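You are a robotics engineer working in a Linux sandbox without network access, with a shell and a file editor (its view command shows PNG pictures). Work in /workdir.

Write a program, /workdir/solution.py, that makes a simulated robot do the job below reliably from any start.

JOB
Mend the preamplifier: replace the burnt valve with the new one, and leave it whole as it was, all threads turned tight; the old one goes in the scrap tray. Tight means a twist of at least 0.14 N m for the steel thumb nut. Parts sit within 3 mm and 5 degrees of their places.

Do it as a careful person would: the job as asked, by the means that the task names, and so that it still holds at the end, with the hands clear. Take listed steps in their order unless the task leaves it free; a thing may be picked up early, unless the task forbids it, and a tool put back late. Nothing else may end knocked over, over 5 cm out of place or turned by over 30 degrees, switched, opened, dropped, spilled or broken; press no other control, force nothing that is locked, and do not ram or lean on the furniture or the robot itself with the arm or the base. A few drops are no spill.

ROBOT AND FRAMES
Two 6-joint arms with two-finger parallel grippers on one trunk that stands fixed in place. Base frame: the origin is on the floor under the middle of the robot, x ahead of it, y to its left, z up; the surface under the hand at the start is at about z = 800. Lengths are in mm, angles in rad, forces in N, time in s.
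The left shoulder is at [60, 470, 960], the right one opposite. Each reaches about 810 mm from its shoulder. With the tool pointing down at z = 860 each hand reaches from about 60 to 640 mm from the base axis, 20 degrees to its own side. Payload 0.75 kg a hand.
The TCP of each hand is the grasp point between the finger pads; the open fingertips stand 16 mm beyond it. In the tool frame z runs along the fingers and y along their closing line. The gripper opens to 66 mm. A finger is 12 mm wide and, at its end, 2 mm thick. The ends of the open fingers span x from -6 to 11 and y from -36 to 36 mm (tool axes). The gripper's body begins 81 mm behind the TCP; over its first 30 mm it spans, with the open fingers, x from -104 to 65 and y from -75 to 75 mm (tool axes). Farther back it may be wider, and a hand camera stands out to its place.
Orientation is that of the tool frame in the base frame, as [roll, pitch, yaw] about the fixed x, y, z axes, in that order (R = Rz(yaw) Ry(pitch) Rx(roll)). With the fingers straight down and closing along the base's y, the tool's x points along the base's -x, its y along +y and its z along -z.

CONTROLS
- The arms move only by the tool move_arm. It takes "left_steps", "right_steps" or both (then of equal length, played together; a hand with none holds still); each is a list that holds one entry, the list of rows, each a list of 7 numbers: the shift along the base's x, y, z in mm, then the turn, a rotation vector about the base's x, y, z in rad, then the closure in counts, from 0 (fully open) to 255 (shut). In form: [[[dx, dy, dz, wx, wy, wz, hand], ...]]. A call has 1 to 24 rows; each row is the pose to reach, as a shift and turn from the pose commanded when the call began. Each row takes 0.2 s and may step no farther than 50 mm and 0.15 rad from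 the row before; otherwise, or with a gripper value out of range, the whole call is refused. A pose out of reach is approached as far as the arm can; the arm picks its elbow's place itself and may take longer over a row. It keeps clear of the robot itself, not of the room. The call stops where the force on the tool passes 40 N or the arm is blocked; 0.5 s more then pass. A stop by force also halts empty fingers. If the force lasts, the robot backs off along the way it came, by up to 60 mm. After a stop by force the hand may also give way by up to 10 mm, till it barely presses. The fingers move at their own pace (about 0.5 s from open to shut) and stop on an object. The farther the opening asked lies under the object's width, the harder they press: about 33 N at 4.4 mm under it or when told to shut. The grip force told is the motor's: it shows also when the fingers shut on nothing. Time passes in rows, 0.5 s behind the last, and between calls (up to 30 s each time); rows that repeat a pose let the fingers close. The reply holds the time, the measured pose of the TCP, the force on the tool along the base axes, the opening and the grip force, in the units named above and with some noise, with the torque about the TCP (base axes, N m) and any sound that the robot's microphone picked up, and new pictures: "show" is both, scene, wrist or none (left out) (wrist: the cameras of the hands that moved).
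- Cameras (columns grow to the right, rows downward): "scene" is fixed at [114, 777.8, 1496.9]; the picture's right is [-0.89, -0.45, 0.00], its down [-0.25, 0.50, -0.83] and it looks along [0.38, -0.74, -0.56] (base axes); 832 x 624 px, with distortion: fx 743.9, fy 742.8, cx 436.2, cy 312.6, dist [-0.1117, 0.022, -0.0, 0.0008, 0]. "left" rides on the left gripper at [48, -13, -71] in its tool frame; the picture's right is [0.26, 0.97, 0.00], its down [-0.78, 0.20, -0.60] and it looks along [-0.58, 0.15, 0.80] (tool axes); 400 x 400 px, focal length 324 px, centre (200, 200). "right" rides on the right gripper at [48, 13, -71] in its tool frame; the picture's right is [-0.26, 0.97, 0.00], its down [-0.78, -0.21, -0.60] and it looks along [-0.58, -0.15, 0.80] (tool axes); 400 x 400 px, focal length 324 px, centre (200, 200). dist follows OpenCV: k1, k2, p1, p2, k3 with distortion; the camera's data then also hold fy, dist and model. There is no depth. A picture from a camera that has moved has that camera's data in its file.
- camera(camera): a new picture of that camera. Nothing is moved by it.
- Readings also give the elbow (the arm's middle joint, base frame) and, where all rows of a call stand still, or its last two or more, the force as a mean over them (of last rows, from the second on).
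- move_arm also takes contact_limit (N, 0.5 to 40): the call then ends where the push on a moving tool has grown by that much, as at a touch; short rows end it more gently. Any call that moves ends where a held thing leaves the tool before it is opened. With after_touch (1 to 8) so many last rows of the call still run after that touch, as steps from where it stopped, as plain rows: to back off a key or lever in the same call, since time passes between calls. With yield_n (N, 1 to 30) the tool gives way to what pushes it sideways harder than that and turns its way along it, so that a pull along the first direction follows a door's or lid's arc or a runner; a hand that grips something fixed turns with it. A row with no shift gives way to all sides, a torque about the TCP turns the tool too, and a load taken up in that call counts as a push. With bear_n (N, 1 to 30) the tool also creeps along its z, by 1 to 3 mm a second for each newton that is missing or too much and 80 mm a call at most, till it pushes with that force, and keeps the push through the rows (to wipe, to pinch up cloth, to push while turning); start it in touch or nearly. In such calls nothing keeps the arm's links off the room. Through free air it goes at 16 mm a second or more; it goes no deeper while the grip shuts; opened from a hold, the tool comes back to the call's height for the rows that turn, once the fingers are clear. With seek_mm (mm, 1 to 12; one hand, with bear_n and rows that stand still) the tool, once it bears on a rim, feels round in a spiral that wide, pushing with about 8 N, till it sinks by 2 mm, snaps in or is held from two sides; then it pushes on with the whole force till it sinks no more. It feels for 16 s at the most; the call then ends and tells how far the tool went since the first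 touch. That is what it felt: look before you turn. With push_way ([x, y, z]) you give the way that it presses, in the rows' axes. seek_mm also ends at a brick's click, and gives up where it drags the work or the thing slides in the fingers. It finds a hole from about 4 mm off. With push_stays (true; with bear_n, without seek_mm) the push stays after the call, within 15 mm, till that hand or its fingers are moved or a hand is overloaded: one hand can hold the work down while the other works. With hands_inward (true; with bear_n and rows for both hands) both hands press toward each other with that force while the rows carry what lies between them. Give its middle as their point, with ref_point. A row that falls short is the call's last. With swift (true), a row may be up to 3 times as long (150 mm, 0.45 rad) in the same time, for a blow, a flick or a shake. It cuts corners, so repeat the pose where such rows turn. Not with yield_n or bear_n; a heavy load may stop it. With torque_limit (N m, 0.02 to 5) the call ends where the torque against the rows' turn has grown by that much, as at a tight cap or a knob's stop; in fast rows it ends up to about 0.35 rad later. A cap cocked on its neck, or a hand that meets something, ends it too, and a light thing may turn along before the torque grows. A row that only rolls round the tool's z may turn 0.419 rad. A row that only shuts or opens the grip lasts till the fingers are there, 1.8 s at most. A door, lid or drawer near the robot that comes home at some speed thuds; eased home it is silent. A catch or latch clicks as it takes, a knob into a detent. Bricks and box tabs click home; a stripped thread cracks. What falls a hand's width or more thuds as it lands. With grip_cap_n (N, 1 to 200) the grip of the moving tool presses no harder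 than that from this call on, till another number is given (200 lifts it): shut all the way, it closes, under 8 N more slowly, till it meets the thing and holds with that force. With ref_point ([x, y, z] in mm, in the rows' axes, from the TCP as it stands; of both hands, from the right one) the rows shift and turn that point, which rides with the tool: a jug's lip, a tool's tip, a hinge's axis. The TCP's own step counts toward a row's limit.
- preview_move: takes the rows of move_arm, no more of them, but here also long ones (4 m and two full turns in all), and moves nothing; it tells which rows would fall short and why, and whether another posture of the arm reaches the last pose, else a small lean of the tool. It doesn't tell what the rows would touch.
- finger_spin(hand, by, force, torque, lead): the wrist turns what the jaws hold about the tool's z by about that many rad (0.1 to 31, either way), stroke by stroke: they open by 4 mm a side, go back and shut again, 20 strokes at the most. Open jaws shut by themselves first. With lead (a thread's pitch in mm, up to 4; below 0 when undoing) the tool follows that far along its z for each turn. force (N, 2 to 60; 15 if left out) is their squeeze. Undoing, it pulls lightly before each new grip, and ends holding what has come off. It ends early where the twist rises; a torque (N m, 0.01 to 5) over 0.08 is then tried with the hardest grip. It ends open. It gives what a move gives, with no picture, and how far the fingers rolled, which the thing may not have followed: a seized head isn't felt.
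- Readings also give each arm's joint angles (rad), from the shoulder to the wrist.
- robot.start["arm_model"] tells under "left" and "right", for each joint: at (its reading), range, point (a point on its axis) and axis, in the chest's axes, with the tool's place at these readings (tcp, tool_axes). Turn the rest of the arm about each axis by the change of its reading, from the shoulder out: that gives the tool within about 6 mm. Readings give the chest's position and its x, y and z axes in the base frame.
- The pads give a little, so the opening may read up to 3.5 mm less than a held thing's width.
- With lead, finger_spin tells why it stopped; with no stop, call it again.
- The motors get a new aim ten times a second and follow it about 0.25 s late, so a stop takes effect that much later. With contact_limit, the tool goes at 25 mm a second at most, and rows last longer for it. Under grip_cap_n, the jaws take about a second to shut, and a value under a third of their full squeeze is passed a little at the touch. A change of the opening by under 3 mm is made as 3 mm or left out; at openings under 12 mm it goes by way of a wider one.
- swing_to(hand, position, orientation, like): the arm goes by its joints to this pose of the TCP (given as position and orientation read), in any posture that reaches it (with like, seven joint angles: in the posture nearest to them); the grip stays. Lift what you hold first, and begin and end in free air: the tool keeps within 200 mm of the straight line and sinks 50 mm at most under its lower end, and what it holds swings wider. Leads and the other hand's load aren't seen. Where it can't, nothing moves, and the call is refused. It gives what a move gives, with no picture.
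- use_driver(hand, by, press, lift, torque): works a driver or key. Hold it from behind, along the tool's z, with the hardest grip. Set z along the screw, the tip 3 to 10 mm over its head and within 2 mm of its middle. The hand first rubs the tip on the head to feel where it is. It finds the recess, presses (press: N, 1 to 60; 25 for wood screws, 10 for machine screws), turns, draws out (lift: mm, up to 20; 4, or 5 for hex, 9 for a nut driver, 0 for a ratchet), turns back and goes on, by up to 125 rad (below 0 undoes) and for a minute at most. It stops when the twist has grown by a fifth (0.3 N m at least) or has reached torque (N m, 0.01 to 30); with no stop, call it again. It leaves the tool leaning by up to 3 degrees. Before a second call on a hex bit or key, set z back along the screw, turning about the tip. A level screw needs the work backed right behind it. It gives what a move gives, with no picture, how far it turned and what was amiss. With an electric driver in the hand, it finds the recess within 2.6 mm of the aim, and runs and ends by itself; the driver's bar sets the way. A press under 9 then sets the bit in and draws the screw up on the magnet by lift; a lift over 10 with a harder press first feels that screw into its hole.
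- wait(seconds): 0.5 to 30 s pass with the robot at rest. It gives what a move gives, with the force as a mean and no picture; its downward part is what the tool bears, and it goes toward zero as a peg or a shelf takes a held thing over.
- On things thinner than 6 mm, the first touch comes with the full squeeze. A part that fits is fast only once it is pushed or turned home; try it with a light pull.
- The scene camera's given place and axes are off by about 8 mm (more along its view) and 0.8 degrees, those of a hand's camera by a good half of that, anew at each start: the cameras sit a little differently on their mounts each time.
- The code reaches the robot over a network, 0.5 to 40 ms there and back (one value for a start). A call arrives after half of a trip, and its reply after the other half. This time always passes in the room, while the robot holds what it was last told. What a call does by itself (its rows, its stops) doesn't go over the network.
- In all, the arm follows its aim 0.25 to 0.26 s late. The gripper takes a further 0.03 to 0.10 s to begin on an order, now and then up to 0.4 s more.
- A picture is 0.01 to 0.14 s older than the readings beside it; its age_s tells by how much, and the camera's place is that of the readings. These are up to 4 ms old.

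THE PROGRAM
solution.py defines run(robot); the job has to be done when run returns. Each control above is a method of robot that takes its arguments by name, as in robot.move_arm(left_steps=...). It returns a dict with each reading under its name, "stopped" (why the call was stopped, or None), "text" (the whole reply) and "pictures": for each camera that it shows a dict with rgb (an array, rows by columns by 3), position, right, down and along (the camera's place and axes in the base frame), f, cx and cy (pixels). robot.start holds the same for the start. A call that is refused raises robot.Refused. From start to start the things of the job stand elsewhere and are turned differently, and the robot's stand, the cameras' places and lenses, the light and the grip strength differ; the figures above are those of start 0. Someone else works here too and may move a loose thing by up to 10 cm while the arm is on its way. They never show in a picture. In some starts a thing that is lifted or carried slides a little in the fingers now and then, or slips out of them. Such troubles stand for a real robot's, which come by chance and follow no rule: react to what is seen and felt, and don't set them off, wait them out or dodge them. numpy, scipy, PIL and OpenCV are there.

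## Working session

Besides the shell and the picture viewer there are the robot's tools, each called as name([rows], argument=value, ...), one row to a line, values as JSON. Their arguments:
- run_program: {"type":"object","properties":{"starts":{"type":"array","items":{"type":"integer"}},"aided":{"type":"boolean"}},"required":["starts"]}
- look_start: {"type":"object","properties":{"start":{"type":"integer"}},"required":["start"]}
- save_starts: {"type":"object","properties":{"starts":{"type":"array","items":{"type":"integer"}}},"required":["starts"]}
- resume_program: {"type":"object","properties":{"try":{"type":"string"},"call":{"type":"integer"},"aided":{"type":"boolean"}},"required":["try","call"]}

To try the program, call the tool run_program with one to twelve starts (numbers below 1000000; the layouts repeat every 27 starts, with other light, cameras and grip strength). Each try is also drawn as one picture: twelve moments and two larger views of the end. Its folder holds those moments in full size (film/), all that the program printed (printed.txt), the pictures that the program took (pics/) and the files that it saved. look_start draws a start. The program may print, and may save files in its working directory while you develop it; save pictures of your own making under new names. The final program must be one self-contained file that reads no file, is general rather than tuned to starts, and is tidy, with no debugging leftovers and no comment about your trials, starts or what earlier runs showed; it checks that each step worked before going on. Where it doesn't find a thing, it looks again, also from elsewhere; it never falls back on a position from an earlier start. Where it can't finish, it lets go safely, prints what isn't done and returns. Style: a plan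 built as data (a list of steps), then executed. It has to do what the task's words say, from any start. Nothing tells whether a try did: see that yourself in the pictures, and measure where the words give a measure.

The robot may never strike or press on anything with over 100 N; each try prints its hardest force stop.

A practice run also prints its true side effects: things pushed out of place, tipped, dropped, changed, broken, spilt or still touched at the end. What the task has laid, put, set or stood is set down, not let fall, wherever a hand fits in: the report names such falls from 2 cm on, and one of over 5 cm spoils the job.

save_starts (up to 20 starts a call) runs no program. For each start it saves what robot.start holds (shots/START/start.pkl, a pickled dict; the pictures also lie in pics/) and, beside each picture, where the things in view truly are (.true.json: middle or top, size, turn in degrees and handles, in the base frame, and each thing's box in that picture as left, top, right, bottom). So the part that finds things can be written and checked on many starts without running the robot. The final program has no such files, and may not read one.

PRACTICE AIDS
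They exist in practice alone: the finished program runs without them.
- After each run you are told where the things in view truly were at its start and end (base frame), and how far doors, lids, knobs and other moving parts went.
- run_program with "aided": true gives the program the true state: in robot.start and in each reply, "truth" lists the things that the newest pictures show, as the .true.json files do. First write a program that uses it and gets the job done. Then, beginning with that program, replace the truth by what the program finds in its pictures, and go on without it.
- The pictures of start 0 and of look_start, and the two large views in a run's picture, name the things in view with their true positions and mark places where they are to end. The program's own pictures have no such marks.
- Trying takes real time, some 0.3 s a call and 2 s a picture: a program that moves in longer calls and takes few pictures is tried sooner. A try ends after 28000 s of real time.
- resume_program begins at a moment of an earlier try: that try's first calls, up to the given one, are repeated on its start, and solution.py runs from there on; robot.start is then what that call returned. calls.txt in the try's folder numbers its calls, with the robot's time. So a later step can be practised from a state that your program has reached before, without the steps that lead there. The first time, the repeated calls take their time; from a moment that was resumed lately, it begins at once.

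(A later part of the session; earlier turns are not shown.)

```bash
cd /workdir; cat src/50_job.py | head -520
```

```text
# ---------------------------------------------------------------- the job

TILTS = np.array([0, 2, 4, 6, 8, 10, 13, 16, 20, 25]) * DEG
LAY_TILT = 42 * DEG
# Where parts can be put aside on the board, the best places first; both hands reach the relay spots.
RELAY_SPOTS = [(-95, -110), (-95, -145), (-98, -45), (-98, -10)]
LEFT_SPOTS = [(-62, 185), (-62, 315), (62, 185), (62, 315), (-62, 250), (-105, 220), (-105, 280), (-105, 150)]
SPOTS = {
    "thread": [*LEFT_SPOTS, *RELAY_SPOTS, (20, -220)],
    "plug": [(-95, 50), (-95, 110), *LEFT_SPOTS, *RELAY_SPOTS, (20, -220)],
    "rest": [(5, 250), (35, 250), (-30, 250), (65, 250), (-100, 250), (-105, 20)],
}
# Offsets to try on a seat; wider across the pads, where a part can slide, than along their closing line.
SEARCH = [np.sqrt(k) * np.array([0.95 * np.cos(2.4 * k), 0.5 * np.sin(2.4 * k)]) for k in range(18)]
THREAD, LEAD = 4.8, 0.8 / (2 * np.pi)   # a nut's travel, and its rise per rad
TIGHT = 0.28    # N m as read; the reading may be 0.1 too high


def holding(kind, tilt=0.0):
    """A part's pose in the tool frame when it stands upright and the hand is tilted."""
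    return PINCH @ DOWNWARD @ pose(rotation=turned((0, tilt, 0))) @ upright(z=-kind.pinch)


def holds(kind, tilt):
    """The best grip with the hand tilted so, and then some that need less room or reach."""
    best = holding(kind, tilt)
    if kind.round:
        others = [holding(replace(kind, pinch=part * kind.height), tilt) for part in (0.65, 0.33)]
    else:
        others = [about(PINCH[:3, 3], (roll * DEG, 0, 0)) @ best for roll in (-20, 20)]
    return [best, pose((0, 0, 3)) @ best, *others]


def spins(kind, place):
    """The same place, with a round part spun in each way that leaves its y axis about level."""
    if not kind.round:
        return [place]
    if np.sin(lean_of(place)) < 0.1:
        return [place @ upright(yaw=yaw) for yaw in YAWS]
    level = upright(*place[:3, 3], heading(place[:, 2])) @ pose(rotation=turned((0, lean_of(place), 0)))
    return [level @ upright(yaw=(half + roll) * DEG) for half in (0, 180) for roll in (0, -11, 11, -22, 22)]


def attitudes(part):
    """The ways in which a part can lie on a level surface; the guard keeps its left end."""
    if not part.kind.round:
        return [part.resting(0, 0, 0, heading(part.place[:, 0]) + turn) for turn in np.arange(-90, 90, 3) * DEG]
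    lying = [part.resting(0, 0, 0, yaw, np.pi / 2) for yaw in np.arange(0, 360, 10) * DEG]
    return [part.resting(0, 0, 0), part.resting(0, 0, 0, 0, np.pi), *lying]


class Job:
    def __init__(self, robot):
        self.left, self.right = self.arms = [Arm(robot, "left"), Arm(robot, "right")]
        self.things = things_of_the_job()
        self.busy = list(self.arms)     # arms that are not at rest
        self.tries = 0                  # of the present step; later ones vary their choices

    # Keeping clear.

    def obstacles(self, besides=None):
        return [thing for thing in self.things.values()
                if thing is not besides and thing.state in ("mounted", "placed", "loose")]

    def gaps(self, points, besides=None):
        """How near each point is to each solid."""
        return np.hstack([thing.shape.gaps(moved(inv(thing.place), points)) for thing in self.obstacles(besides)])

    def best_pose(self, arm, thing, places, hold):
        """Of these places for the thing, the one with most room for the hand, and how cramped that is."""
        hand, choices = hand_points(thing.kind.opening), [(None, np.inf)]
        for place in places:
            tool = place @ inv(hold)
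            if lean_of(tool) > 120 * DEG and arm.reaches(raised(tool, thing.kind.draw / 2)):
                gaps = self.gaps(moved(tool, hand), thing).min(0)
                if gaps.min() > 1:
                    body = self.gaps(moved(tool, hand[hand[:, 2] < -50]), thing).min()
                    cramped = (np.maximum(14 - np.r_[gaps, body], 0) ** 2).sum()
                    twisted = (arm.joints_for(tool) ** 2) @ (0, 0, 0, 20, 0, 8) + 500 * tool[2, 1] ** 2
                    choices.append((place, cramped + twisted + 20 * self.tries * RANDOM.random()))
        return min(choices, key=lambda choice: choice[1])

    def best_turn(self, arm, thing, place, hold):
        """The place, turned as suits the hand; None if no turn does. Threads need the wrist mid-range."""
        if thing.kind.fixing == "thread" and thing.is_near_seat(place):
            return self.best_pose(arm, thing, [upright(*place[:3, 3], arm.bearing(place[:3, 3]))], hold)[0]
        return self.best_pose(arm, thing, spins(thing.kind, place), hold)[0]

    def choose_grip(self, thing, places, arms=None):
        """An arm and a hold that serve at all these places, the hand as upright as can be."""
        for tilt, arm in product(TILTS, arms or self.arms):
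            hold = holding(thing.kind, tilt)
            if all(self.best_turn(arm, thing, place, hold) is not None for place in places):
                return arm, hold
        return None, None

    def parking(self, arm, thing, hold, spots=None):
        """A free place on the board for a part held so, as upright as the hand can set it, and its cost."""
        kind, choices = thing.kind, [(None, np.inf)]
        yaws, leans = (YAWS, (0, 8, -8, 90, -90, 180)) if kind.round else ([heading(thing.seat[:, 0])], [0])
        for lean, (rank, spot) in product(leans, enumerate(spots or SPOTS[kind.fixing])):
            attitude, penalty = thing.resting(0, 0, 0, 0, lean * DEG), 40 * rank + 0.5 * lean ** 2
            if penalty + 100 < min(cost for _, cost in choices) and lean_of(attitude @ inv(hold)) > 120 * DEG:
                places = [upright(*spot, BOARD, yaw) @ attitude for yaw in yaws]
                footprint = np.c_[thing.points(places[0])[:, :2], np.full(len(thing.points()), BOARD)]
                if self.gaps(footprint, self.things["bench"]).min() > 20:
                    place, cramped = self.best_pose(arm, thing, places, hold)
                    choices.append((place, cramped + penalty))
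        return min(choices, key=lambda choice: choice[1])

    def travel(self, arm, goal, opening=None):
        """Go to the goal with the other arm at rest; a part is carried over the amplifier as little as can be."""
        for other in self.busy:
            if other is not arm:
                self.rest(other)
        self.busy = [arm]
        if arm.held:
            x, side = arm.held.kind.porch
            near, far = sorted((tool @ arm.hold for tool in (arm.tool(), goal)), key=arm.held.off_seat)
            porch = pose((x, np.clip(far[1, 3], -side, side), near[2, 3]), near[:3, :3])
            if arm.held.off_seat(near) < 20 < arm.held.off_seat(far):
                self.cross(arm, porch @ inv(arm.hold))
        self.cross(arm, goal, opening)

    def cross(self, arm, goal, opening=None):
        """Up, across and down to the goal, no higher than it takes to clear everything."""
        start, points = arm.tool(), hand_points(66)
        if norm(between(goal, start)[:2]) < 8 and norm(between(goal, start)[3:]) < 0.2:
            return arm.go(goal, opening)
        if arm.held:
            points = np.vstack([points, arm.held.points(arm.hold)])
        for height in np.arange(min(start[2, 3], goal[2, 3], 1130), 1140, 12):
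            over = [raised(tool, max(height - tool[2, 3], 0)) for tool in (start, goal)]
            path = arm.line(*over)
            if all(self.gaps(moved(arm.tool(joints), points)).min() > 20 for joints in path):
                break
        if height > start[2, 3] + 3:
            up = arm.line(start, over[0])
            path = up + up[-1:] + path
        if height > goal[2, 3] + 3:
            path = path + path[-1:] + arm.line(over[1], goal)
        return arm.follow(path, opening)

    def rest(self, arm):
        self.cross(arm, arm.base @ upright(300, 440 * arm.sign, 1130) @ DOWNWARD)

    # Finding things.

    def assembly(self):
        shape = Shape()
        for thing in self.things.values():
            if thing.state in ("mounted", "placed"):
                shape.include(thing.shape, thing.place)
        return shape

    def viewpoint(self, arm, target, distance, yaw):
        """A pose, clear of everything, that shows the target in a part of the picture that the hand leaves free."""
        while True:
            in_view = moved(arm.mount, distance * np.array((-0.34, -0.35, 1) if arm.held else (0, -0.3, 1)))
            tool = arm.within_reach(upright(*target, yaw) @ DOWNWARD @ pose(-in_view), np.array(target, float))
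            if distance > 330 or self.gaps(moved(tool, hand_points(66))).min() > 20:
                return tool
            distance += 10

    def needed(self):
        """The share of the amplifier's edges that a view must show; a stray guard may hide many."""
        return SURE - max(0.03 * self.tries, 0.16 * (self.things["guard"].state in ("lost", "fallen")))

    def look(self, arm, wide=False, strict=True):
        """Take a picture and correct the arm by what it shows of the amplifier."""
        view = arm.picture()
        fingers = view.hidden.copy()
        if arm.held:
            view.hide(arm.mount, arm.held.points(arm.hold), 8)
        shape = self.assembly()
        in_view = Outline(view, shape, arm.camera()).count
        if (wide or in_view > 60) and not arm.sight(view, shape, self.needed(), wide):
            if strict and (wide or in_view > 200):
                arm.loosen(4, 1.5 * DEG)
                if not arm.sight(view, shape, self.needed(), wide=True):
                    raise Mishap("the amplifier is not where it was")
        view.hidden = fingers
        return view

    def find_amplifier(self, arm):
        """Search from high up, at one station after another, until the amplifier is recognised."""
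        for station in (None, (280, 200), (280, 0), (380, 300), (380, 100), (200, 350)):
            if station:
                arm.go(arm.base @ upright(*station, 1130) @ DOWNWARD)
            view = arm.picture()
            for place in blue_patches(view, inv(arm.base) @ arm.camera()):
                before, arm.base = arm.base, inv(place)
                if arm.sight(view, self.assembly(), self.needed(), wide=True):
                    return
                arm.base = before
        raise Mishap("the amplifier is nowhere to be seen")

    def survey(self, arm):
        """See anew where the amplifier is; if it has moved, the loose things have stayed behind."""
        self.travel(arm, self.viewpoint(arm, (10, 40 * min(arm.sign, 0), 880), 260, arm.bearing(np.zeros(3)) / 3))
        before = arm.base
        arm.loosen(3, DEG)
        try:
            self.look(arm, wide=True)
        except Mishap:
            arm.loosen(15, 3 * DEG)
            self.find_amplifier(arm)
        shift = arm.base @ inv(before)
        for thing in self.things.values():
            if thing.state in ("loose", "lost", "fallen"):
                thing.place = upright(*moved(shift, (0, 0, BOARD))[:2], 0, heading(shift[:, 0])) @ thing.place
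        for other in self.arms:
            if other is not arm:
                other.base = shift @ other.base
                other.loosen(1.5, 0.5 * DEG)

    def find_tray(self, arm):
        tray = self.things.get("tray")
        targets = [tuple(tray.place[:2, 3])] if tray else []
        targets += [(0, -230), (-60, -300), (80, -220), (0, -380), (-80, -150)]
        for _ in range(8):
            target = (*targets.pop(0), BOARD + 20)
            self.travel(arm, self.viewpoint(arm, target, 300, arm.bearing(target) / 2))
            place, whole = red_tray(self.look(arm), arm.camera())
            if whole:
                self.things["tray"] = Thing("tray", tray_shape(), place)
                return self.things["tray"]
            if place is not None and norm(place[:2, 3] - target[:2]) > 20:
                targets.insert(0, tuple(place[:2, 3]))
            if not targets:
                break
        raise Mishap("the scrap tray is nowhere to be seen")

    def spot(self, arm, view, thing):
        """Correct a part's place by the view; a part that is not seen about there is lost."""
        tilt = (3 if thing.state == "fallen" else 0.1) * DEG
        fit = fit_part(view, thing, arm.camera(), thing.place, 24, tilt=tilt)
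        if fit.support < 0.35:
            thing.state = "lost"
            raise Mishap(f"the {thing.name} is not where it was")
        thing.place = fit.frame

    def level(self, points):
        """The height of the uppermost surface at each point."""
        return np.max([thing.place[2, 3] + thing.shape.tops(moved(inv(thing.place), points))
                       for thing in self.obstacles()], 0)

    def ground(self, part):
        """Points of the surfaces round a part's last place on which it could have come to rest."""
        xs, ys = np.arange(-160, 133, 2.5), np.arange(-300, 300, 2.5) + part.place[1, 3]
        points = np.array(list(product(xs, ys, [0])))
        points[:, 2] = self.level(points)
        in_tray = (np.abs(moved(inv(self.things["tray"].place), points)[:, :2]) < (55, 42)).all(1)
        points = points[(points[:, 2] >= TABLE - 5) & (moved(inv(self.left.base), points)[:, 0] > 230) & ~in_tray]
        return points[self.gaps(points + (0, 0, 14), self.things["holder"]).min(1) > 5]

    def in_sight(self, view, camera, points):
        """Which points the view shows, with nothing known in front of them."""
        shown = view.shows(view.project(camera, points), 12)
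        for thing in self.obstacles():
            local = inv(thing.place)
            shown[shown] = ~thing.shape.hides(moved(local, points[shown]), moved(local, camera[:3, 3]), -3.5)
        return shown

    def look_at(self, target, distance, turn):
        """A view of the target, by the arm that is nearer to it, the hand turned so far from its bearing."""
        arm = min(self.arms, key=lambda arm: norm(moved(arm.base, arm.shoulder) - target) - 40 * (arm in self.busy))
        self.travel(arm, self.viewpoint(arm, target, distance, arm.bearing(target) + turn), 66)
        return self.look(arm, strict=False), arm.camera()

    def explain(self, shots, part, guess):
        """A part's pose near the guess: square on the surface under it, unless the views speak against that."""
        free = fit_jointly(shots, part, guess)
        fits, middle = [replace(free, least=free.least - 0.1)], part.middle(free.frame)
        square = part.settled(free.frame, self.level(middle[None])[0])
        if norm(part.middle(square) - middle) < 12:
            fits.append(fit_jointly(shots, part, square, 0.1, 0.1 * DEG))
        return max(fits, key=lambda fit: fit.least)

    def confirm(self, part, place):
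        """Look closely from three sides; True if the part is there, either way up."""
        fits, shots = [Fit(place), Fit(part.flipped(place))][:1 + part.kind.round], []
        for turn in np.array([0, -100, 100, -50, 50, 150]) * DEG:
            middle = part.middle(fits[0].frame)
            view, camera = self.look_at(middle, 150 if part.kind.round else 250, turn)
            if not part.kind.round or part.is_near_seat(place) or self.in_sight(view, camera, middle[None] + (0, 0, 6)):
                shots.append((view, camera))
                fits = sorted((self.explain(shots, part, fit.frame) for fit in fits), key=lambda fit: -fit.least)
                if fits[0].least < 0.27 or len(shots) == 3:
                    break
        if len(shots) > 1 and fits[0].least > (0.38 if part.kind.round else 0.48):
            part.place = fits[0].frame
            part.state = "placed" if part.is_near_seat(part.place) else "fallen"
        return part.state != "lost"

    def find_tumbled(self, guard):
        """Look from three sides for the guard, which may hang on a stud or lean on something."""
        around = guard.place[:2, 3] + RANDOM.normal(size=2) * 10 * self.tries
        shots = [self.look_at(np.array([*around, 880]), 290, turn * DEG) for turn in (0, 70, -70)]
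        fits = [fit_jointly(shots, guard, place) for place in tumbled_places(shots, guard, around)[:4]]
        fit = max(fits, key=lambda fit: fit.least)
        return fit.least > 0.4 and self.confirm(guard, fit.frame)

    def search(self, part):
        """Look for a lost part where it is most likely to be, then further afield and from other sides."""
        last, ground = part.middle(part.place), self.ground(part)
        if not part.kind.round and self.find_tumbled(part):
            return
        if part.kind.round and part.off_seat(part.place) < 50 and self.confirm(part, raised(part.seat, 4)):
            return
        chance, ruled_out = np.exp(-norm(ground[:, :2] - last[:2], axis=1) / 60), []
        targets = RANDOM.choice(ground[:, :2], 300)
        around = np.array([norm(ground[:, :2] - target, axis=1) < 65 for target in targets])
        for turn in np.tile((0, 90, -90), 5) * DEG:
            best = np.argmax(around @ chance)
            view, camera = self.look_at(np.array([*targets[best], 850]), 220 if part.kind.round else 310, turn)
            shown = self.in_sight(view, camera, ground + (0, 0, 14))
            chance *= np.where(shown, 0.1, 1) * np.where(around[best], 0.6, 1)
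            places = likely_places(view, part, camera, attitudes(part), ground[shown])
            fits = [fit_part(view, part, camera, place, 4, tilt=4 * DEG) for place in places]
            for fit in sorted(fits, key=lambda fit: -fit.least * fit.count ** 0.25)[:6]:
                middle = part.middle(fit.frame)
                if fit.least > 0.36 and all(norm(middle - other) > 8 for other in ruled_out):
                    if self.confirm(part, fit.frame):
                        return
                    ruled_out.append(middle)
        raise Mishap(f"the {part.name} is nowhere to be seen")

    def check_hold(self, arm, view):
        """See that the held thing is still there, and whether it has slid between the fingers."""
        thing = arm.held
        if not arm.grips(thing):
            raise Mishap(f"the {thing.name} is no longer in the hand")
        pinch = upright(z=thing.kind.pinch)
        view.hidden[:] = 0      # the thing stands in front of the fingers
        fit = fit_slide(view, Shape().include(thing.shape, inv(pinch)), arm.mount, arm.hold @ pinch)
        if fit.support > 0.42:
            arm.hold = fit.frame @ inv(pinch)

    # Handling.

    def take(self, arm, thing, hold):
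        """Come round the thing with open fingers, looking twice on the way."""
        kind = thing.kind
        planned = thing.place = self.best_turn(arm, thing, thing.place, hold)

        def grip_pose(back=0):
            return thing.place @ inv(hold) @ pose((0, 0, -back))

        clear = 23 - thing.points(hold)[:, 2].min()
        for back, opening in ((clear + 35, 66), (clear, kind.opening)):
            self.travel(arm, grip_pose(back), opening)
            view = self.look(arm)
            if thing.state != "mounted":
                self.spot(arm, view, thing)
        if norm(between(thing.place, planned)[:3]) > 15:
            raise Mishap(f"the {thing.name} has been moved")
        arm.trim(grip_pose(clear), tolerance=1.2, tries=2)
        arm.go(grip_pose(3))
        arm.trim(grip_pose(), tolerance=0.5 if kind.fixing == "plug" else 0.7,
                 yaw_tolerance=(3 if kind.round else 0.5) * DEG)
        arm.relax()

    def shut(self, arm, thing):
        """Grip the thing, and note how it lies in the hand."""
        arm.grip(0)
        if not arm.grips(thing):
            raise Mishap(f"the fingers missed the {thing.name}")
        hold = inv(arm.tool()) @ thing.place
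        x, _, z = moved(hold, (0, 0, thing.kind.pinch))     # the pads centre it and set it square
        swing = turned((0, -np.arctan2(hold[0, 2], -hold[2, 2]), 0))
        arm.hold = pose((x, 0, z), swing) @ DOWNWARD @ upright(z=-thing.kind.pinch)

    def lift(self, arm, thing):
        arm.held, thing.state = thing, "held"
        now = arm.tool() @ arm.hold
        arm.go(raised(arm.tool(), max(thing.place[2, 3] + thing.kind.draw + 10 - now[2, 3], 10)))
        if not arm.grips(thing):
            raise Mishap(f"the {thing.name} did not come along")

    def release(self, arm, thing, place, state):
        """Open the fingers without a jerk and rise clear of the thing."""
        arm.relax()
        arm.grip(thing.kind.opening)
        arm.held, thing.place, thing.state = None, place, state
        arm.go(raised(arm.tool(), thing.points(place)[:, 2].max() + 20 - (arm.tool() @ PINCH)[2, 3]))

    def set_down(self, arm, thing, spots=None):
        """Put the held part aside on the board, and see that it stays there."""
        place, _ = self.parking(arm, thing, arm.hold, spots)
        if place is None:
            raise Mishap(f"there is no room for the {thing.name}")
        self.travel(arm, raised(place, 16) @ inv(arm.hold))
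        self.check_hold(arm, self.look(arm))
        arm.go(raised(place, 5) @ inv(arm.hold))
        arm.trim(raised(place, 4) @ inv(arm.hold), arm.hold, tolerance=1, tries=2)
        arm.go(raised(place, -3) @ inv(arm.hold))
        place = thing.settled(arm.tool() @ arm.hold, BOARD)
        self.release(arm, thing, place, "fallen" if lean_of(place) > 1 else "loose")
        self.spot(arm, self.look(arm), thing)

    def rescue_grip(self, thing):
        """The arm and the hold that take a part however it lies, and can set it down most nearly upright."""
        lean, choices = lean_of(thing.place) * thing.kind.round, []
        for arm, way, tilt in product(self.arms, (1, -1), (0, 15, -15, 30, -30, 37, -37, 44, -44, 49, -49)):
            for rank, hold in enumerate(holds(thing.kind, way * lean + tilt * DEG)):
                cost = self.best_pose(arm, thing, spins(thing.kind, thing.place), hold)[1] + 0.02 * tilt ** 2 + 100 * rank
                if cost < min((choice[0] for choice in choices), default=np.inf):
                    choices.append((cost + self.parking(arm, thing, hold)[1], arm, hold))
        cost, arm, hold = min(choices, key=lambda choice: choice[0], default=(np.inf, None, None))
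        if cost == np.inf:
            raise Mishap(f"no hand can get at the {thing.name}")
        return arm, hold

    def stand_up(self, thing):
        """Move a fallen part to the open board, and see anew how it lies there."""
        arm, hold = self.rescue_grip(thing)
        self.remove(arm, thing, hold)
        self.set_down(arm, thing)
        thing.state = "lost"
        self.confirm(thing, thing.place)

    @staticmethod
    def swing_of(hold):
        """Half a stroke on a nut; a hand that has to lean makes shorter ones."""
        return np.pi / 2 if (inv(PINCH) @ hold)[2, 2] < -np.cos(5 * DEG) else np.pi / 3

    def regrip(self, arm, nut, hold, angle, with_look):
        """Open, turn the wrist to that angle and centre the pads on the nut."""
        stopped = arm.roll(angle - arm.sign * arm.joints[5], NUT.opening)
        if stopped:
            raise Mishap(stopped)
        if with_look:
            arm.loosen(0.7, 0.2 * DEG)
            self.look(arm)
        square = upright(*nut.place[:3, 3], arm.bearing(nut.place[:3, 3])) @ inv(hold)
        goal = square @ PINCH @ upright(yaw=-angle) @ inv(PINCH)
        arm.trim(goal, tolerance=1.1, yaw_tolerance=1, tries=6)
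        if norm(between(goal @ PINCH, arm.tool() @ PINCH)[:3]) > 3.5:
            raise Mishap(f"the fingers do not get round the {nut.name}")

    def work_nut(self, arm, nut, angle, **options):
        """Grip the nut and turn it; returns whether it resists being screwed on."""
        before = arm.joints[5]
        stopped = arm.roll(angle, 0, arm.slack_aim() + arm.pulling(-3), **options)  # else the pads climb
        if stopped and "torque" not in stopped:
            raise Mishap(stopped)
        if not arm.grips(nut):
            raise Mishap(f"the fingers lost the {nut.name}")
        rise = nut.place[2, 3] - nut.seat[2, 3] + arm.sign * (arm.joints[5] - before) * LEAD
        nut.place = raised(nut.seat, np.clip(rise, 0, THREAD))
        return bool(stopped) or arm.twist() > 0.2

    def unscrew(self, arm, nut, hold):
        """Stroke by stroke, until a light pull lifts the nut off its stud."""
        swing = self.swing_of(hold)
        for stroke in range(int(12 * np.pi / swing)):
            if nut.place[2, 3] > nut.seat[2, 3] + THREAD - 0.1 or nut.state == "placed" and not stroke:
                self.shut(arm, nut)
                if self.comes_up(arm):
                    return
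            self.regrip(arm, nut, hold, -swing, stroke % 4 == 2)
            self.work_nut(arm, nut, 2 * swing, torque_limit=0.3)
        raise Mishap(f"the {nut.name} does not come off")

    def comes_up(self, arm):
        """Whether what is gripped follows a light pull."""
        slack, height = arm.slack_aim(), arm.tool()[2, 3]
        for force in range(8, 20, 2):
            arm.pull(slack, force)
            if arm.lifting() > 9.5:
                break
            if arm.tool()[2, 3] > height + 7:
                return True
        arm.pull(slack, 0)
        return False

    def unplug(self, arm, thing):
        """Pull straight up, harder and harder, until the part comes out of its socket."""
        slack, height = arm.slack_aim(), arm.tool()[2, 3]
        for force in range(8, 44, 2):
            arm.pull(slack, force)
            if arm.heard("pop") or arm.tool()[2, 3] > height + 8 and arm.lifting() < 9:
                return
        arm.pull(slack, 0)
        raise Mishap(f"the {thing.name} does not come out")

    def remove(self, arm, thing, hold):
        """Take a part off the amplifier, or a loose one off the board."""
        fixing = thing.kind.fixing if thing.state in ("mounted", "placed") else None
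        self.take(arm, thing, hold)
        if fixing == "thread":
            self.unscrew(arm, thing, hold)
        else:
            self.shut(arm, thing)
        if fixing == "plug":
            self.unplug(arm, thing)
        for other in self.arms if fixing else ():
            other.loosen(1, 0.4 * DEG)
        self.lift(arm, thing)

    def hover(self, arm, thing):
        """Bring the held part just over the mouth of its seat; returns the seat, turned to suit the hand."""
        kind, seat = thing.kind, self.best_turn(arm, thing, thing.seat, arm.hold)
        if seat is None:
            raise Mishap(f"the {thing.name} sits badly in the hand")
        for rise in (30, 14):
            self.travel(arm, raised(seat, kind.draw + rise) @ inv(arm.hold))
            self.check_hold(arm, self.look(arm))
        if kind.draw > kind.mouth + 10:
            arm.trim(raised(seat, kind.draw + 8) @ inv(arm.hold), arm.hold)
        arm.go(raised(seat, kind.mouth + 7) @ inv(arm.hold))
        return seat

    def touch(self, arm, thing, mouth):
        """Set the held part down there with a light push; returns how far above it it rests."""
        arm.trim(mouth @ inv(arm.hold), arm.hold, 0.55, 4, (3 if thing.kind.round else 0.3) * DEG, 6)
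        arm.land(self.height_over(arm, mouth) + 2)
        for _ in range(3):
            height = self.height_over(arm, mouth)
```

```bash
cd /workdir; sed -n 520,800p src/50_job.py
```

```text
            height = self.height_over(arm, mouth)
            arm.pull(arm.slack_aim(), -9)
            if self.height_over(arm, mouth) > height - 1.5:
                break
        return self.height_over(arm, mouth)

    def enter(self, arm, thing):
        """Touch down on the seat, further and further from its middle, until the part sinks in."""
        kind, mouth = thing.kind, raised(self.hover(arm, thing), thing.kind.mouth)
        if kind.rim:    # the camera tells distance poorly, so feel how high the rim is
            error = self.touch(arm, thing, mouth @ pose((0, kind.rim, 0)))
            if abs(error) > 8:
                raise Mishap(f"the {thing.name} does not meet its seat")
            arm.hold = inv(arm.tool()) @ raised(arm.tool() @ arm.hold, -error)
            arm.go(raised(mouth @ pose((0, kind.rim, 0)), 6) @ inv(arm.hold))
        for x, y in SEARCH:
            if self.touch(arm, thing, mouth @ pose((x, y, 0))) < -kind.sink:
                return
            arm.go(raised(mouth @ pose((x, y, 0)), 6) @ inv(arm.hold))
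        raise Mishap(f"the {thing.name} does not go onto its seat")

    @staticmethod
    def height_over(arm, place):
        return (arm.tool() @ arm.hold)[2, 3] - place[2, 3]

    def push_home(self, arm, forces, travel):
        """Push straight down, harder and harder; True once a snap is heard."""
        slack, height = arm.slack_aim(), arm.tool()[2, 3]
        for force in forces:
            if arm.heard("snap") or arm.tool()[2, 3] < height - travel:
                break
            arm.pull(slack, -force)
        return arm.heard("snap")

    def press_on_top(self, thing):
        """Press a part home with the fingertips; they bear more that way than the pads' friction does."""
        arm, hold = self.choose_grip(thing, [thing.place])
        place = self.best_turn(arm, thing, thing.place, hold)
        touch = raised(place, thing.kind.crown - thing.kind.pinch + 7) @ inv(hold)
        self.travel(arm, raised(touch, 25), 0.63 * thing.kind.width)
        self.look(arm)
        arm.go(raised(touch, 8))
        arm.trim(touch, above=4)
        arm.land(arm.tool()[2, 3] - touch[2, 3] + 2)
        snapped = self.push_home(arm, range(10, 40, 3), 10)
        arm.relax()
        arm.go(raised(touch, 30))
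        return snapped

    def settle(self, arm, thing, height):
        """Let a part down on its studs, to that height over its seat."""
        for _ in range(4):
            if self.height_over(arm, thing.seat) > height + 1:
                arm.pull(arm.slack_aim(), -9)
        if self.height_over(arm, thing.seat) > height + 2.5:
            raise Mishap(f"the {thing.name} catches on the way down")

    def screw_down(self, arm, nut, hold):
        """Run the nut down stroke by stroke, slowly near its seat, and tighten it where it resists."""
        swing = self.swing_of(hold)
        for stroke in range(int(12 * np.pi / swing)):
            self.regrip(arm, nut, hold, swing, stroke % 4 == 2)
            if nut.place[2, 3] > nut.seat[2, 3] + 1:
                resists = self.work_nut(arm, nut, -2 * swing, torque_limit=0.14)
            else:   # short turns first, as the torque limit misses a resistance that is there from the start
                turns = [0.12] * 4 + [swing - 0.24] * 2
                resists = any(self.work_nut(arm, nut, -turn, pace=0.08, torque_limit=0.14) for turn in turns)
            if resists and self.tighten(arm, nut, hold):
                return
        raise Mishap(f"the {nut.name} does not run down its thread")

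    def tighten(self, arm, nut, hold):
        """Take a fresh grip and turn by small steps; True once the nut resists enough, twice in a row."""
        self.regrip(arm, nut, hold, 0, True)
        arm.move([arm.slack_aim() + arm.pulling(-3)], 0)
        twists = [0]
        while abs(arm.joints[5]) < 0.7 and arm.grips(nut) and len(twists) < 60:
            arm.roll(-COMPLIANCE[5] * np.clip(TIGHT + 0.06 - twists[-1], 0.02, 0.3), 0)
            twists.append(arm.twist())
            if min(twists[-2:]) > TIGHT:
                return True
        return False

    # The steps of the plan. Each starts from the state that things are in, so it can be repeated.

    def find_work(self, amplifier):
        for arm in self.arms:
            arm.fit_mount()
        self.right.go(self.right.base @ upright(300, -440, 1130) @ DOWNWARD)
        self.busy = [self.left]
        self.find_amplifier(self.left)
        for distance, yaw in ((270, 10), (210, -70), (200, 60)):
            self.travel(self.left, self.viewpoint(self.left, (10, 0, 880), distance, yaw * DEG))
            self.look(self.left, wide=True)
        self.right.base = self.left.base
        self.things["stand"] = Thing("stand", stand_shape(), self.left.base)
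        for distance, yaw in ((300, 20), (240, 80)):
            self.travel(self.right, self.viewpoint(self.right, (0, -50, 880), distance, yaw * DEG))
            self.look(self.right, wide=True)
        self.find_tray(self.right)

    def fetch(self, thing, goals, arms=None):
        """Have the part in a hand that can also take it to the goals; returns that arm."""
        for _ in range(8):
            arm = next((arm for arm in self.arms if arm.held is thing), None)
            if arm:
                if (arm in (arms or self.arms) and lean_of(arm.hold) > 145 * DEG
                        and all(self.best_turn(arm, thing, goal, arm.hold) is not None for goal in goals)):
                    return arm
                self.set_down(arm, thing, RELAY_SPOTS if arms else None)
            elif thing.state == "lost":
                self.search(thing)
            elif thing.kind.round and lean_of(thing.place) > 10 * DEG:
                self.stand_up(thing)
            else:
                helpers = [self.left] if arms and thing.state == "mounted" else []
                arm, hold = self.choose_grip(thing, [thing.place, *goals], arms and arms + helpers)
                if arm is None:
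                    arm, hold = self.choose_grip(thing, [thing.place])
                if arm is None:
                    self.stand_up(thing)
                else:
                    self.remove(arm, thing, hold)
        raise Mishap(f"the {thing.name} cannot be got into a fit hand")

    def take_off(self, part):
        if part.state != "loose":
            self.set_down(self.fetch(part, []), part)

    def tray_is_filled(self):
        self.find_tray(self.right)
        return share_covered(self.look(self.right), self.right.camera(), self.things["tray"]) > 0.07

    def scrap(self, valve):
        if valve.state not in ("lost", "scrapped") or not self.tray_is_filled():
            valve.state = "lost" if valve.state == "scrapped" else valve.state
            arm = self.fetch(valve, [], [self.right])
            x, y = self.find_tray(arm).place[:2, 3]
            places = [valve.resting(x, y, BOARD + 9, yaw, lean) for yaw in YAWS for lean in (-LAY_TILT, LAY_TILT)]
            place, _ = self.best_pose(arm, valve, places, arm.hold)
            if place is None:
                raise Mishap("the hand has no room over the tray")
            self.travel(arm, raised(place, 35) @ inv(arm.hold))
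            arm.go(place @ inv(arm.hold))
            self.release(arm, valve, place, "scrapped")
            if not self.tray_is_filled():
                raise Mishap(f"the {valve.name} is not in the tray")
        valve.state = "scrapped"

    def put_on(self, part):
        if part.state != "mounted":
            {"plug": self.plug_in, "rest": self.lay_on, "thread": self.screw_on}[part.kind.fixing](part)
        for arm in self.arms:
            arm.loosen(1, 0.4 * DEG)

    def plug_in(self, part):
        arm = self.fetch(part, [part.seat])
        self.enter(arm, part)
        snapped = self.push_home(arm, range(10, 24, 2), self.height_over(arm, part.seat) + 2)
        self.release(arm, part, part.seat, "mounted" if snapped else "placed")
        if not snapped and not self.press_on_top(part):
            raise Mishap(f"the {part.name} does not snap in")
        part.state = "mounted"

    def lay_on(self, part):
        arm = self.fetch(part, [part.seat])
        self.enter(arm, part)
        self.settle(arm, part, 0)
        self.release(arm, part, part.seat, "mounted")

    def screw_on(self, nut):
        if nut.state == "placed" and self.tries != 3:     # if that keeps failing, take it off and start afresh
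            arm, hold = self.choose_grip(nut, [nut.place])
            self.take(arm, nut, hold)
            nut.place = nut.seat
        else:
            arm = self.fetch(nut, [nut.seat])
            self.enter(arm, nut)
            self.settle(arm, nut, THREAD)
            if self.height_over(arm, nut.seat) < THREAD - 2.7:
                arm.hold = nut.flipped(arm.hold)
                raise Mishap(f"the thread does not catch, so the {nut.name} is upside down")
            hold, arm.held, nut.place, nut.state = arm.hold, None, raised(nut.seat, THREAD), "placed"
            self.work_nut(arm, nut, -self.swing_of(hold))
        self.screw_down(arm, nut, hold)
        self.release(arm, nut, nut.seat, "placed")
        if rise_seen(self.look(arm), nut, arm.camera()) > 3:
            raise Mishap(f"the {nut.name} binds before it is down")
        nut.state = "mounted"

    def inspect(self, amplifier):
        """See that the amplifier looks whole and the old valve is still in the tray; get the hands clear."""
        self.survey(self.left)
        self.scrap(self.things["burnt valve"])
        for arm in self.busy:
            self.rest(arm)

    # When something goes wrong.

    def back_off(self, arm):
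        """Let go of anything that is not being carried, and rise clear of the work."""
        arm.relax()
        if arm.held and not arm.grips(arm.held):
            arm.held.place, arm.held.state, arm.held = arm.tool() @ arm.hold, "lost", None
        if not arm.held:
            arm.grip(min(max(arm.opening, arm.width + 12), 66))
        arm.go(raised(arm.tool(), np.clip(1030 - arm.tool()[2, 3], 0, 80)))

    def attempt(self, action, name):
        """Carry out one step of the plan, beginning it anew after a mishap."""
        for self.tries in range(ATTEMPTS):
            try:
                if self.tries and "tray" in self.things:
                    self.back_off(self.busy[0])
                    self.survey(self.busy[0])
                getattr(self, action)(self.things[name])
                return True
            except Mishap as mishap:
                print(f"{action} {name}: {mishap}")
        return False

    def give_up(self):
        """Set down whatever is carried and get the hands clear."""
        for arm in self.busy:
            try:
                self.back_off(arm)
                if arm.held:
                    self.set_down(arm, arm.held)
                self.rest(arm)
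            except Mishap as mishap:
                print(f"Could not tidy up: {mishap}")


def run(robot):
    job = Job(robot)
    for index, (action, name) in enumerate(PLAN):
        if not job.attempt(action, name):
            job.give_up()
            print("Not done:", ", ".join(f"{action} {name}" for action, name in PLAN[index:]))
            return
    print("The preamplifier is mended.")
```

```bash
cd /workdir; cat src/40_arm.py
```

```text
# ---------------------------------------------------------------- the hand and the arm

UPPER_ARM, FOREARM, WRIST = np.array([59.55, 0, 300]), 300.0, 199.7
REACH = 594.0   # shoulder to wrist; farther out the force readings are useless
JOINT_RANGE = np.array([[-165, -98, 5, -100, 8, -168], [165, 68, 170, 100, 120, 168]]) * DEG
COMPLIANCE = np.array([5, 5.3, 5.3, 20, 12, 100]) / 1000    # rad per N m
DOWNWARD = pose(rotation=np.diag([-1.0, 1, -1]))
# The middle of the pads, with its z on the line from the wrist through it.
PINCH = pose((2.8, 0, 9), turned((0, 2.8 / (WRIST + 9), 0)))


def finger(opening, side, lengths):
    """Corners of a finger, in the tool frame, at these lengths from its tip."""
    return np.array([(x, side * (opening / 2 + y), 16 - length) for length in lengths
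                     for x in (8.2 + 0.2 * length, -1.4 - 0.36 * length)
                     for y in (0.05 + 0.1 * length, 2.05 + 0.45 * length)])


def hand_points(opening):
    """Points on the fingers, the gripper's body, the camera and the wrist, in the tool frame."""
    fingers = np.vstack([finger(opening, side, range(0, 61, 5)) for side in (-1, 1)])
    body = [(x, y, -81) for x in np.linspace(-104, 65, 8) for y in np.linspace(-75, 75, 7)]
    camera = [(x, y, -58) for x in (35, 50, 65) for y in np.linspace(-36, 36, 7)]
    wrist = [(55 * np.cos(angle), 55 * np.sin(angle), z) for z in (-150, -240) for angle in YAWS[::3]]
    return np.vstack([fingers, (fingers[2::4] + fingers[1::4]) / 2, body, camera, wrist])


def finger_outline(view, mount, opening):
    shape = Shape()
    for side in (-1, 1):
        corners = finger(opening, side, (0, 42))
        hull = cv2.convexHull(view.project(mount, corners).astype(np.float32), returnPoints=False).ravel()
        for a, b in zip(hull, np.roll(hull, -1)):
            if min(a, b) < 4:
                shape.line(corners[a], corners[b], int(norm(corners[a] - corners[b])) + 4, LIGHTER)
    return Outline(view, shape, mount)


class Arm:
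    """One arm: where its hand truly is, and how to get it somewhere despite its soft joints."""

    def __init__(self, robot, side):
        self.robot, self.side, self.sign = robot, side, 1 if side == "left" else -1
        self.shoulder = np.array(robot.start["chest position"]) + (60, 470 * self.sign, 0)
        self.base = np.eye(4)           # the robot's frame in the amplifier's
        self.offsets = np.zeros(6)      # true joint angles less their readings
        self.read(robot.start)
        self.mount = self.told_mount = inv(self.told) @ View(robot.start["pictures"][side]).told
        # Covariance of the joint offsets, the camera's mount and the base.
        self.doubt = spread(np.array([1.5, 1.2, 1.5, 3, 3, 2.5]) * DEG, [0.12] * 3, [0.35 * DEG] * 3,
                            15, 15, 4, np.array([0.4, 0.4, 2]) * DEG)
        self.last_look = self.joints
        self.friction = np.full((2, 6), 0.85)   # of each joint, forwards and backwards
        self.extra_sag, self.aim_doubt = np.zeros(6), spread([0] * 6, [0.003] * 6)
        self.forget_aim()
        self.opening = 66.0
        self.held, self.hold = None, None

    # Kinematics, in the robot's frame.

    def forward(self, joints):
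        """The tool's pose and its Jacobian."""
        axes = np.array([(0, 0, -self.sign), (0, 1, 0), (0, 1, 0)] * 2, float)
        axes[5] = axes[0]
        links = {2: UPPER_ARM, 3: (0, 0, FOREARM)}
        point, rotation, points, ways = self.shoulder, np.eye(3), [], []
        for index, (axis, angle) in enumerate(zip(axes, joints)):
            point = point + rotation @ links.get(index, (0, 0, 0))
            points.append(point)
            ways.append(rotation @ axis)
            rotation = rotation @ turned(axis * angle)
        point = point + rotation[:, 2] * WRIST
        return pose(point, rotation), np.hstack([np.cross(ways, point - np.array(points)), ways]).T

    def inverse(self, tool):
        wrist = moved(tool, (0, 0, -WRIST)) - self.shoulder
        upper, span = norm(UPPER_ARM), norm(wrist)
        slant = np.arctan2(norm(wrist[:2]), wrist[2])
        lift = slant - np.arccos(min(1, (upper ** 2 + span ** 2 - FOREARM ** 2) / (2 * upper * span)))
        lift -= np.arctan2(UPPER_ARM[0], UPPER_ARM[2])
        fore = slant + np.arccos(min(1, (FOREARM ** 2 + span ** 2 - upper ** 2) / (2 * FOREARM * span)))
        rest = (turned((0, 0, heading(wrist))) @ turned((0, fore, 0))).T @ tool[:3, :3]
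        return np.array([-self.sign * heading(wrist), lift, fore - lift, -self.sign * heading(rest[:, 2]),
                         np.arccos(np.clip(rest[2, 2], -1, 1)), -self.sign * np.arctan2(rest[2, 1], -rest[2, 0])])

    # The same in the amplifier's frame, with the errors that the camera has shown.

    def tool(self, joints=None):
        return self.base @ self.forward((self.joints if joints is None else joints) + self.offsets)[0]

    def camera(self):
        return self.tool() @ self.mount

    def joints_for(self, tool):
        return self.inverse(inv(self.base) @ tool) - self.offsets

    def bearing(self, point):
        return heading(point - moved(self.base, self.shoulder))

    def reaches(self, tool):
        wrist = moved(inv(self.base) @ tool, (0, 0, -WRIST))
        joints = self.joints_for(tool)
        return (norm(wrist - self.shoulder) < self.span() - 3
                and (JOINT_RANGE[0] < joints).all() and (joints < JOINT_RANGE[1]).all())

    def span(self):
        """The true distance from shoulder to wrist at which the readings tell REACH."""
        return REACH - 60 * self.offsets[2]

    def within_reach(self, tool, pivot=None):
        """The pose, leant about the pivot towards the shoulder as far as the arm needs."""
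        pivot = (tool @ PINCH)[:3, 3] if pivot is None else pivot
        wrist, shoulder = moved(tool, (0, 0, -WRIST)) - pivot, moved(self.base, self.shoulder) - pivot
        a, b = norm(wrist), norm(shoulder)
        allowed = np.arccos(np.clip((a * a + b * b - self.span() ** 2) / (2 * a * b), -1, 1))
        lean = max(0, np.arccos(wrist @ shoulder / (a * b)) - allowed)
        return about(pivot, unit(np.cross(wrist, shoulder)) * lean) @ tool

    # Readings.

    def read(self, reply):
        self.reply = reply
        self.width, self.force, self.torque, position, angles, joints = (
            np.array(reply[f"{self.side}_{name}"]) for name in
            ("grip_width", "contact_force", "ft_torque", "position", "orientation", "joint angles"))
        self.told = pose(position, Rotation.from_euler("xyz", angles).as_matrix())
        joints = np.delete(joints, 2)
        tool, slope = self.forward(joints)
        weighted = slope.T * np.repeat([1 / 0.08 ** 2, 1 / 5e-4 ** 2], 3)
        self.joints = joints + solve(weighted @ slope + np.eye(6) / 5e-4 ** 2, weighted @ between(self.told, tool))

    def heard(self, *sounds):
        lines = [line for line in self.reply["text"].splitlines() if line.startswith("heard")]
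        return any(sound in line for line in lines for sound in sounds)

    @staticmethod
    def sag_and_play(joints):
        """How far the joints hang beyond their aim, and by how much friction can hold them off that."""
        radius = (UPPER_ARM[0] * np.cos(joints[1]) + UPPER_ARM[2] * np.sin(joints[1])
                  + FOREARM * np.sin(joints[1] + joints[2]))
        lean = np.sin(joints[[1, 2, 4]].sum())
        return np.array([(0, 0.038 * radius, 8 + 4 * lean, 0, 9 * lean, 0),
                         (2, 0.026 * radius, 7, 2.5, 3.5, 2)]) / 1000

    def load(self):
        """The joint torques that the force and torque readings stand for."""
        tool, slope = self.forward(self.joints)
        at_wrist = slope[:3, :3] - np.cross(slope[3:, :3].T, tool[:3, 2] * WRIST).T
        return np.r_[self.force @ at_wrist / 1000, self.torque @ slope[3:, 3:]]

    def felt_aim(self):
        return self.joints - self.sag_and_play(self.joints)[0] - COMPLIANCE * self.load()

    def forget_aim(self):
        """Start anew from what is felt, as a stop changes the commanded pose."""
        self.aim = self.felt_aim()
        self.aim_doubt = spread([3] * 3, [0.01] * 3, np.sqrt(np.diag(self.aim_doubt))[6:])

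    def learn_aim(self, travelled):
        """Correct the commanded pose and the joints' sag by the motors' torque (a Kalman update)."""
        tool, slope = self.forward(self.aim - self.extra_sag)
        by_pose = solve(slope, block_diag(np.eye(3), tool[:3, :3]))
        effect = np.hstack([by_pose, np.eye(6)])
        doubt = self.aim_doubt + spread([0.02] * 3, [5e-5] * 3, [0.0015 * np.sqrt(travelled + 0.005)] * 6)
        noise = (by_pose @ spread([0.4] * 3, [0.002] * 3) @ by_pose.T
                 + spread(0.002 + 0.25 * np.abs(COMPLIANCE * self.load())))
        gain = doubt @ effect.T @ inv(effect @ doubt @ effect.T + noise)
        change = gain @ (self.felt_aim() - self.aim)
        self.aim, self.extra_sag = self.aim + effect @ change, self.extra_sag + change[6:]
        self.aim_doubt = doubt - gain @ effect @ doubt

    def twist(self):
        """The torque with which the held thing resists a clockwise turn."""
        return float(-self.torque @ self.told[:3, 2])

    # Moving.

    def send(self, aims, opening=None, **options):
        """Give the motors these aims in turn; returns why the move was stopped, if it was."""
        self.opening = self.opening if opening is None else opening
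        closure = float(np.clip(255 * (1 - self.opening / 66), 0, 255))
        path, last, origin = [], self.aim, self.aim
        for aim in aims:
            step = between(self.forward(aim)[0], self.forward(last)[0])
            count = int(max(norm(step[:3]) / 45, norm(step[3:]) / (0.4 if options.get("swift") else 0.14))) + 1
            path += list(np.linspace(last, aim, count + 1)[1:])
            last = aim
        for first in range(0, len(path), 24):
            start, *poses = (self.forward(aim - self.extra_sag)[0] for aim in [self.aim, *path[first:first + 24]])
            rows = [[*map(float, between(tool, start)), closure] for tool in poses]
            try:
                self.read(self.robot.move_arm(**{f"{self.side}_steps": [rows]}, **options))
            except self.robot.Refused as refusal:
                raise Mishap(str(refusal)) from refusal
            self.aim = path[first + len(rows) - 1]
            stopped = self.reply["stopped"] or "out of reach" in self.reply["text"] and "out of reach"
            if stopped:
                self.forget_aim()
                return stopped
        self.learn_aim(np.abs(self.aim - origin)[:5].sum())
        return None

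    def move(self, aims, opening=None):
        stopped = self.send(aims, opening)
        if stopped:
            raise Mishap(stopped)

    def edge(self, joints, ways):
        """The aim at which joints that stand there are about to turn these ways."""
        sag, play = self.sag_and_play(joints)
        return joints - sag + ways * play * np.where(ways > 0, *self.friction)

    def follow(self, path, opening=None):
        """Go through these joint angles, aiming ahead by what sag and friction take away."""
        ways = np.clip((self.aim - self.slack_aim()) / self.sag_and_play(self.joints)[1], -1, 1)
        at, aims = self.joints, []
        for joints in path:
            going = np.abs(joints - at) > 4e-4
            ways, at = np.where(going, np.sign(joints - at), ways), np.where(going, joints, at)
            aims.append(self.edge(at, ways))
        self.move(aims + aims[-1:], opening)
        if np.abs(self.joints - path[-1]).max() > 0.1:
            raise Mishap(f"the {self.side} arm is held up on its way")

    def line(self, start, end):
        """Joint angles along a straight line between two poses, with a soft start and stop."""
        first, last = (self.joints_for(self.within_reach(tool)) for tool in (start, end))
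        points = [(tool @ PINCH)[:3, 3] for tool in (start, end)]
        turn = max(np.abs(last - first)[[0, 5]].max(), norm(between(self.tool(last), self.tool(first))[3:]))
        count = int(1.5 * max(norm(points[1] - points[0]) / 30, turn / 0.13)) + 2
        level = norm(between(end, start)[3:]) < 0.3
        path = []
        for part in np.arange(1, count + 1) / count:
            part = part * part * (3 - 2 * part)
            tool = nudged(start, between(end, start) * part) if level else self.tool(first + (last - first) * part)
            shift = points[0] + (points[1] - points[0]) * part - (tool @ PINCH)[:3, 3]
            path.append(np.clip(self.joints_for(self.within_reach(pose(shift) @ tool)), *JOINT_RANGE))
        return path

    def go(self, tool, opening=None):
        self.follow(self.line(self.tool(), tool), opening)

    def trim(self, tool, point=PINCH, tolerance=0.7, above=0, yaw_tolerance=2 * DEG, tries=8):
        """Bring a point on the hand to its goal, or to that far above it on the shoulder's arc.

        Every move scatters a little, so only the joints that have to move are asked to,
        the others are left slack, and the first result that is good enough is kept.
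        """
        limits = np.array([tolerance, tolerance, max(1.3, 1.6 * tolerance), 0.8 * DEG, 0.8 * DEG, yaw_tolerance])
        for attempt in range(tries + 1):
            slope = self.slope(point)
            shear = np.eye(6)
            shear[:2, 2] = -slope[:2, 1] / slope[2, 1]
            error = shear @ between(tool @ point, self.tool() @ point) + (0, 0, above, 0, 0, 0)
            error, slope = error / limits, shear @ slope / limits[:, None]
            good = max(norm(error[:2]), np.abs(error).max()) < 1
            if good or attempt == tries:
                return good
            chosen = np.array(list(product((0.0, 1.0), repeat=6)))
            slopes_of = slope * chosen[:, None]
            steps = solve(slopes_of.transpose(0, 2, 1) @ slopes_of + np.eye(6) * 2000, (error @ slopes_of)[..., None])[..., 0]
            self.creep(steps[np.argmin(norm(error - steps @ slope.T, axis=1) ** 2 + 0.3 * chosen.sum(1))])

    def slope(self, point):
        return slopes(lambda step: between(self.tool(self.joints + step) @ point, self.tool() @ point), 6)

    def creep(self, step):
        """Turn some joints a little, and learn their friction from how far they get."""
        before, ways = self.joints, np.sign(step)
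        self.move([self.edge(before, ways) + step * part for part in (0, 0.6, 1)])
        gone, asked = ways * (self.joints - before), np.abs(step)
        excess = np.where(gone < 0.25 * asked, -0.6, np.clip((gone - asked) / self.sag_and_play(before)[1], -0.6, 0.6))
        self.friction = np.clip(self.friction * (1 - 0.3 * excess * [ways > 0, ways < 0]), 0.4, 2)

    def land(self, depth):
        """Sink by the shoulder joint alone, which leaves the hand on its line."""
        shoulder = np.eye(6)[1]
        edge, drop = self.edge(self.joints, shoulder), shoulder * depth / -self.slope(PINCH)[2, 1]
        self.move([edge + drop * part for part in (0, 0.4, 0.7, 1, 1)])

    def slack_aim(self):
        """The aim with which the arm stays where it is and presses on nothing."""
        return self.joints - self.sag_and_play(self.joints)[0]

    def relax(self):
        self.move([self.slack_aim()] * 2)

    def pulling(self, force):
        """The change of aim that pulls straight up with that force; below 0 it pushes down."""
        return COMPLIANCE * self.forward(self.joints + self.offsets)[1][2] * force / 1000

    def pull(self, slack, force):
        goal = slack + self.pulling(force)
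        self.move([(self.aim + goal) / 2, goal])

    def grips(self, thing):
        return abs(self.width - thing.kind.width) < 2.5

    def lifting(self):
        """The upward force that the shoulder joint's torque stands for, its friction included."""
        return -1000 * self.load()[1] / self.forward(self.joints)[1][2, 1]

    def grip(self, opening):
        self.move([self.aim], opening)

    def roll(self, angle, opening, aim=None, pace=0.36, **options):
        """Turn about the pinch with the wrist alone, anticlockwise from above; may be stopped."""
        start, aim = self.forward(self.joints)[0] @ PINCH, self.aim if aim is None else aim
        aims = [aim] if opening != self.opening else []
        for part in np.linspace(0, 1, int(abs(angle) / pace) + 2)[1:]:
            change = self.inverse(start @ upright(yaw=-angle * part) @ inv(PINCH)) - self.joints
            change[5] = (change[5] - self.sign * angle * part + np.pi) % (2 * np.pi) - np.pi + self.sign * angle * part
            aims.append(aim + change * (0, 0, 0, 1.3, 1.3, 1))
        return self.send(aims, opening, swift=True, **options)

    # Looking.

    def picture(self, fingers_hidden=True):
        view = View(self.robot.camera(camera=self.side)["pictures"][self.side])
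        self.joints = self.inverse(view.told @ inv(self.told_mount))
        for side in (-1, 1) if fingers_hidden else ():
            links = [(x, side * (self.width / 2 + y), z) for x, z in ((34, -34), (-24, -50)) for y in (5, 32)]
            view.hide(self.mount, np.vstack([finger(self.width, side, (0, 52)), links]))
        return view

    def fit_mount(self):
        """Find how the camera sits on the hand from the fingers' outlines."""
        shots, fits = [], []
        for opening in (24, 44, 66):
            self.grip(opening)
            shots.append((self.picture(fingers_hidden=False), float(self.width)))

        def outlines(mount):
            return [finger_outline(view, mount, width) for view, width in shots]

        for depth in (-9, -4.5, 0, 4.5, 9):
            start = self.told_mount @ pose((0, 0, depth))
            outline = outlines(start)[0]
            start = start @ pose((*outline.best_shifts(44)[0] * -85 / outline.view.focal, 0))
            fits.append(align(outlines, self.told_mount, inv(spread([4] * 3, [0.006] * 3)), (12, 8, 5, 3, 2, 2), start))
        fit = max(fits, key=Fit.merit)
        if fit.support < 0.5:
            raise Mishap(f"the {self.side} camera does not show the fingers clearly")
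        self.mount = fit.frame

    def corrected(self, change):
        centre = np.array([0, 0, 900.0])
        return (self.offsets + change[:6], pose(change[6:9]) @ about(PINCH[:3, 3], change[9:12]) @ self.mount,
                pose(change[12:15]) @ about(centre, change[15:]) @ self.base)

    def loosen(self, shift, turn):
        """Allow for the amplifier having slid or turned by about that much."""
        self.doubt = self.doubt + spread([0] * 12, shift, shift, 0, 0, 0, turn)

    def sight(self, view, shape, needed, wide=False):
        """Correct the arm's errors by a view of the amplifier (a Kalman update), if enough of it fits."""
        camera = self.camera()

        def camera_error(change):
            offsets, mount, base = self.corrected(change)
            return between(base @ self.forward(self.joints + offsets)[0] @ mount, camera)

        slope = slopes(camera_error, 18)
        travelled = min(np.abs(self.joints - self.last_look).sum(), 2) + 0.03
        doubt = self.doubt + travelled * spread([0.02 * DEG] * 6, [0] * 6, 0.4, 0.4, 0.1, np.array([0.01, 0.01, 0.05]) * DEG)
        expected = slope @ doubt @ slope.T + spread([0.15] * 3, [0.05 * DEG] * 3)
        prior = inv(4 * expected)
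        fit = fit_camera(view, shape, camera, prior, 50 if wide else 10)
        fits = fit.support > (needed if wide else needed - 0.1)
        if fits:
            gain = doubt @ slope.T @ inv(np.eye(6) + fit.information @ expected)
            change = gain @ (fit.information + prior) @ between(fit.frame, camera)
            self.offsets, self.mount, self.base = self.corrected(change)
            self.doubt, self.last_look = doubt - gain @ fit.information @ slope @ doubt, self.joints
        return fits
```

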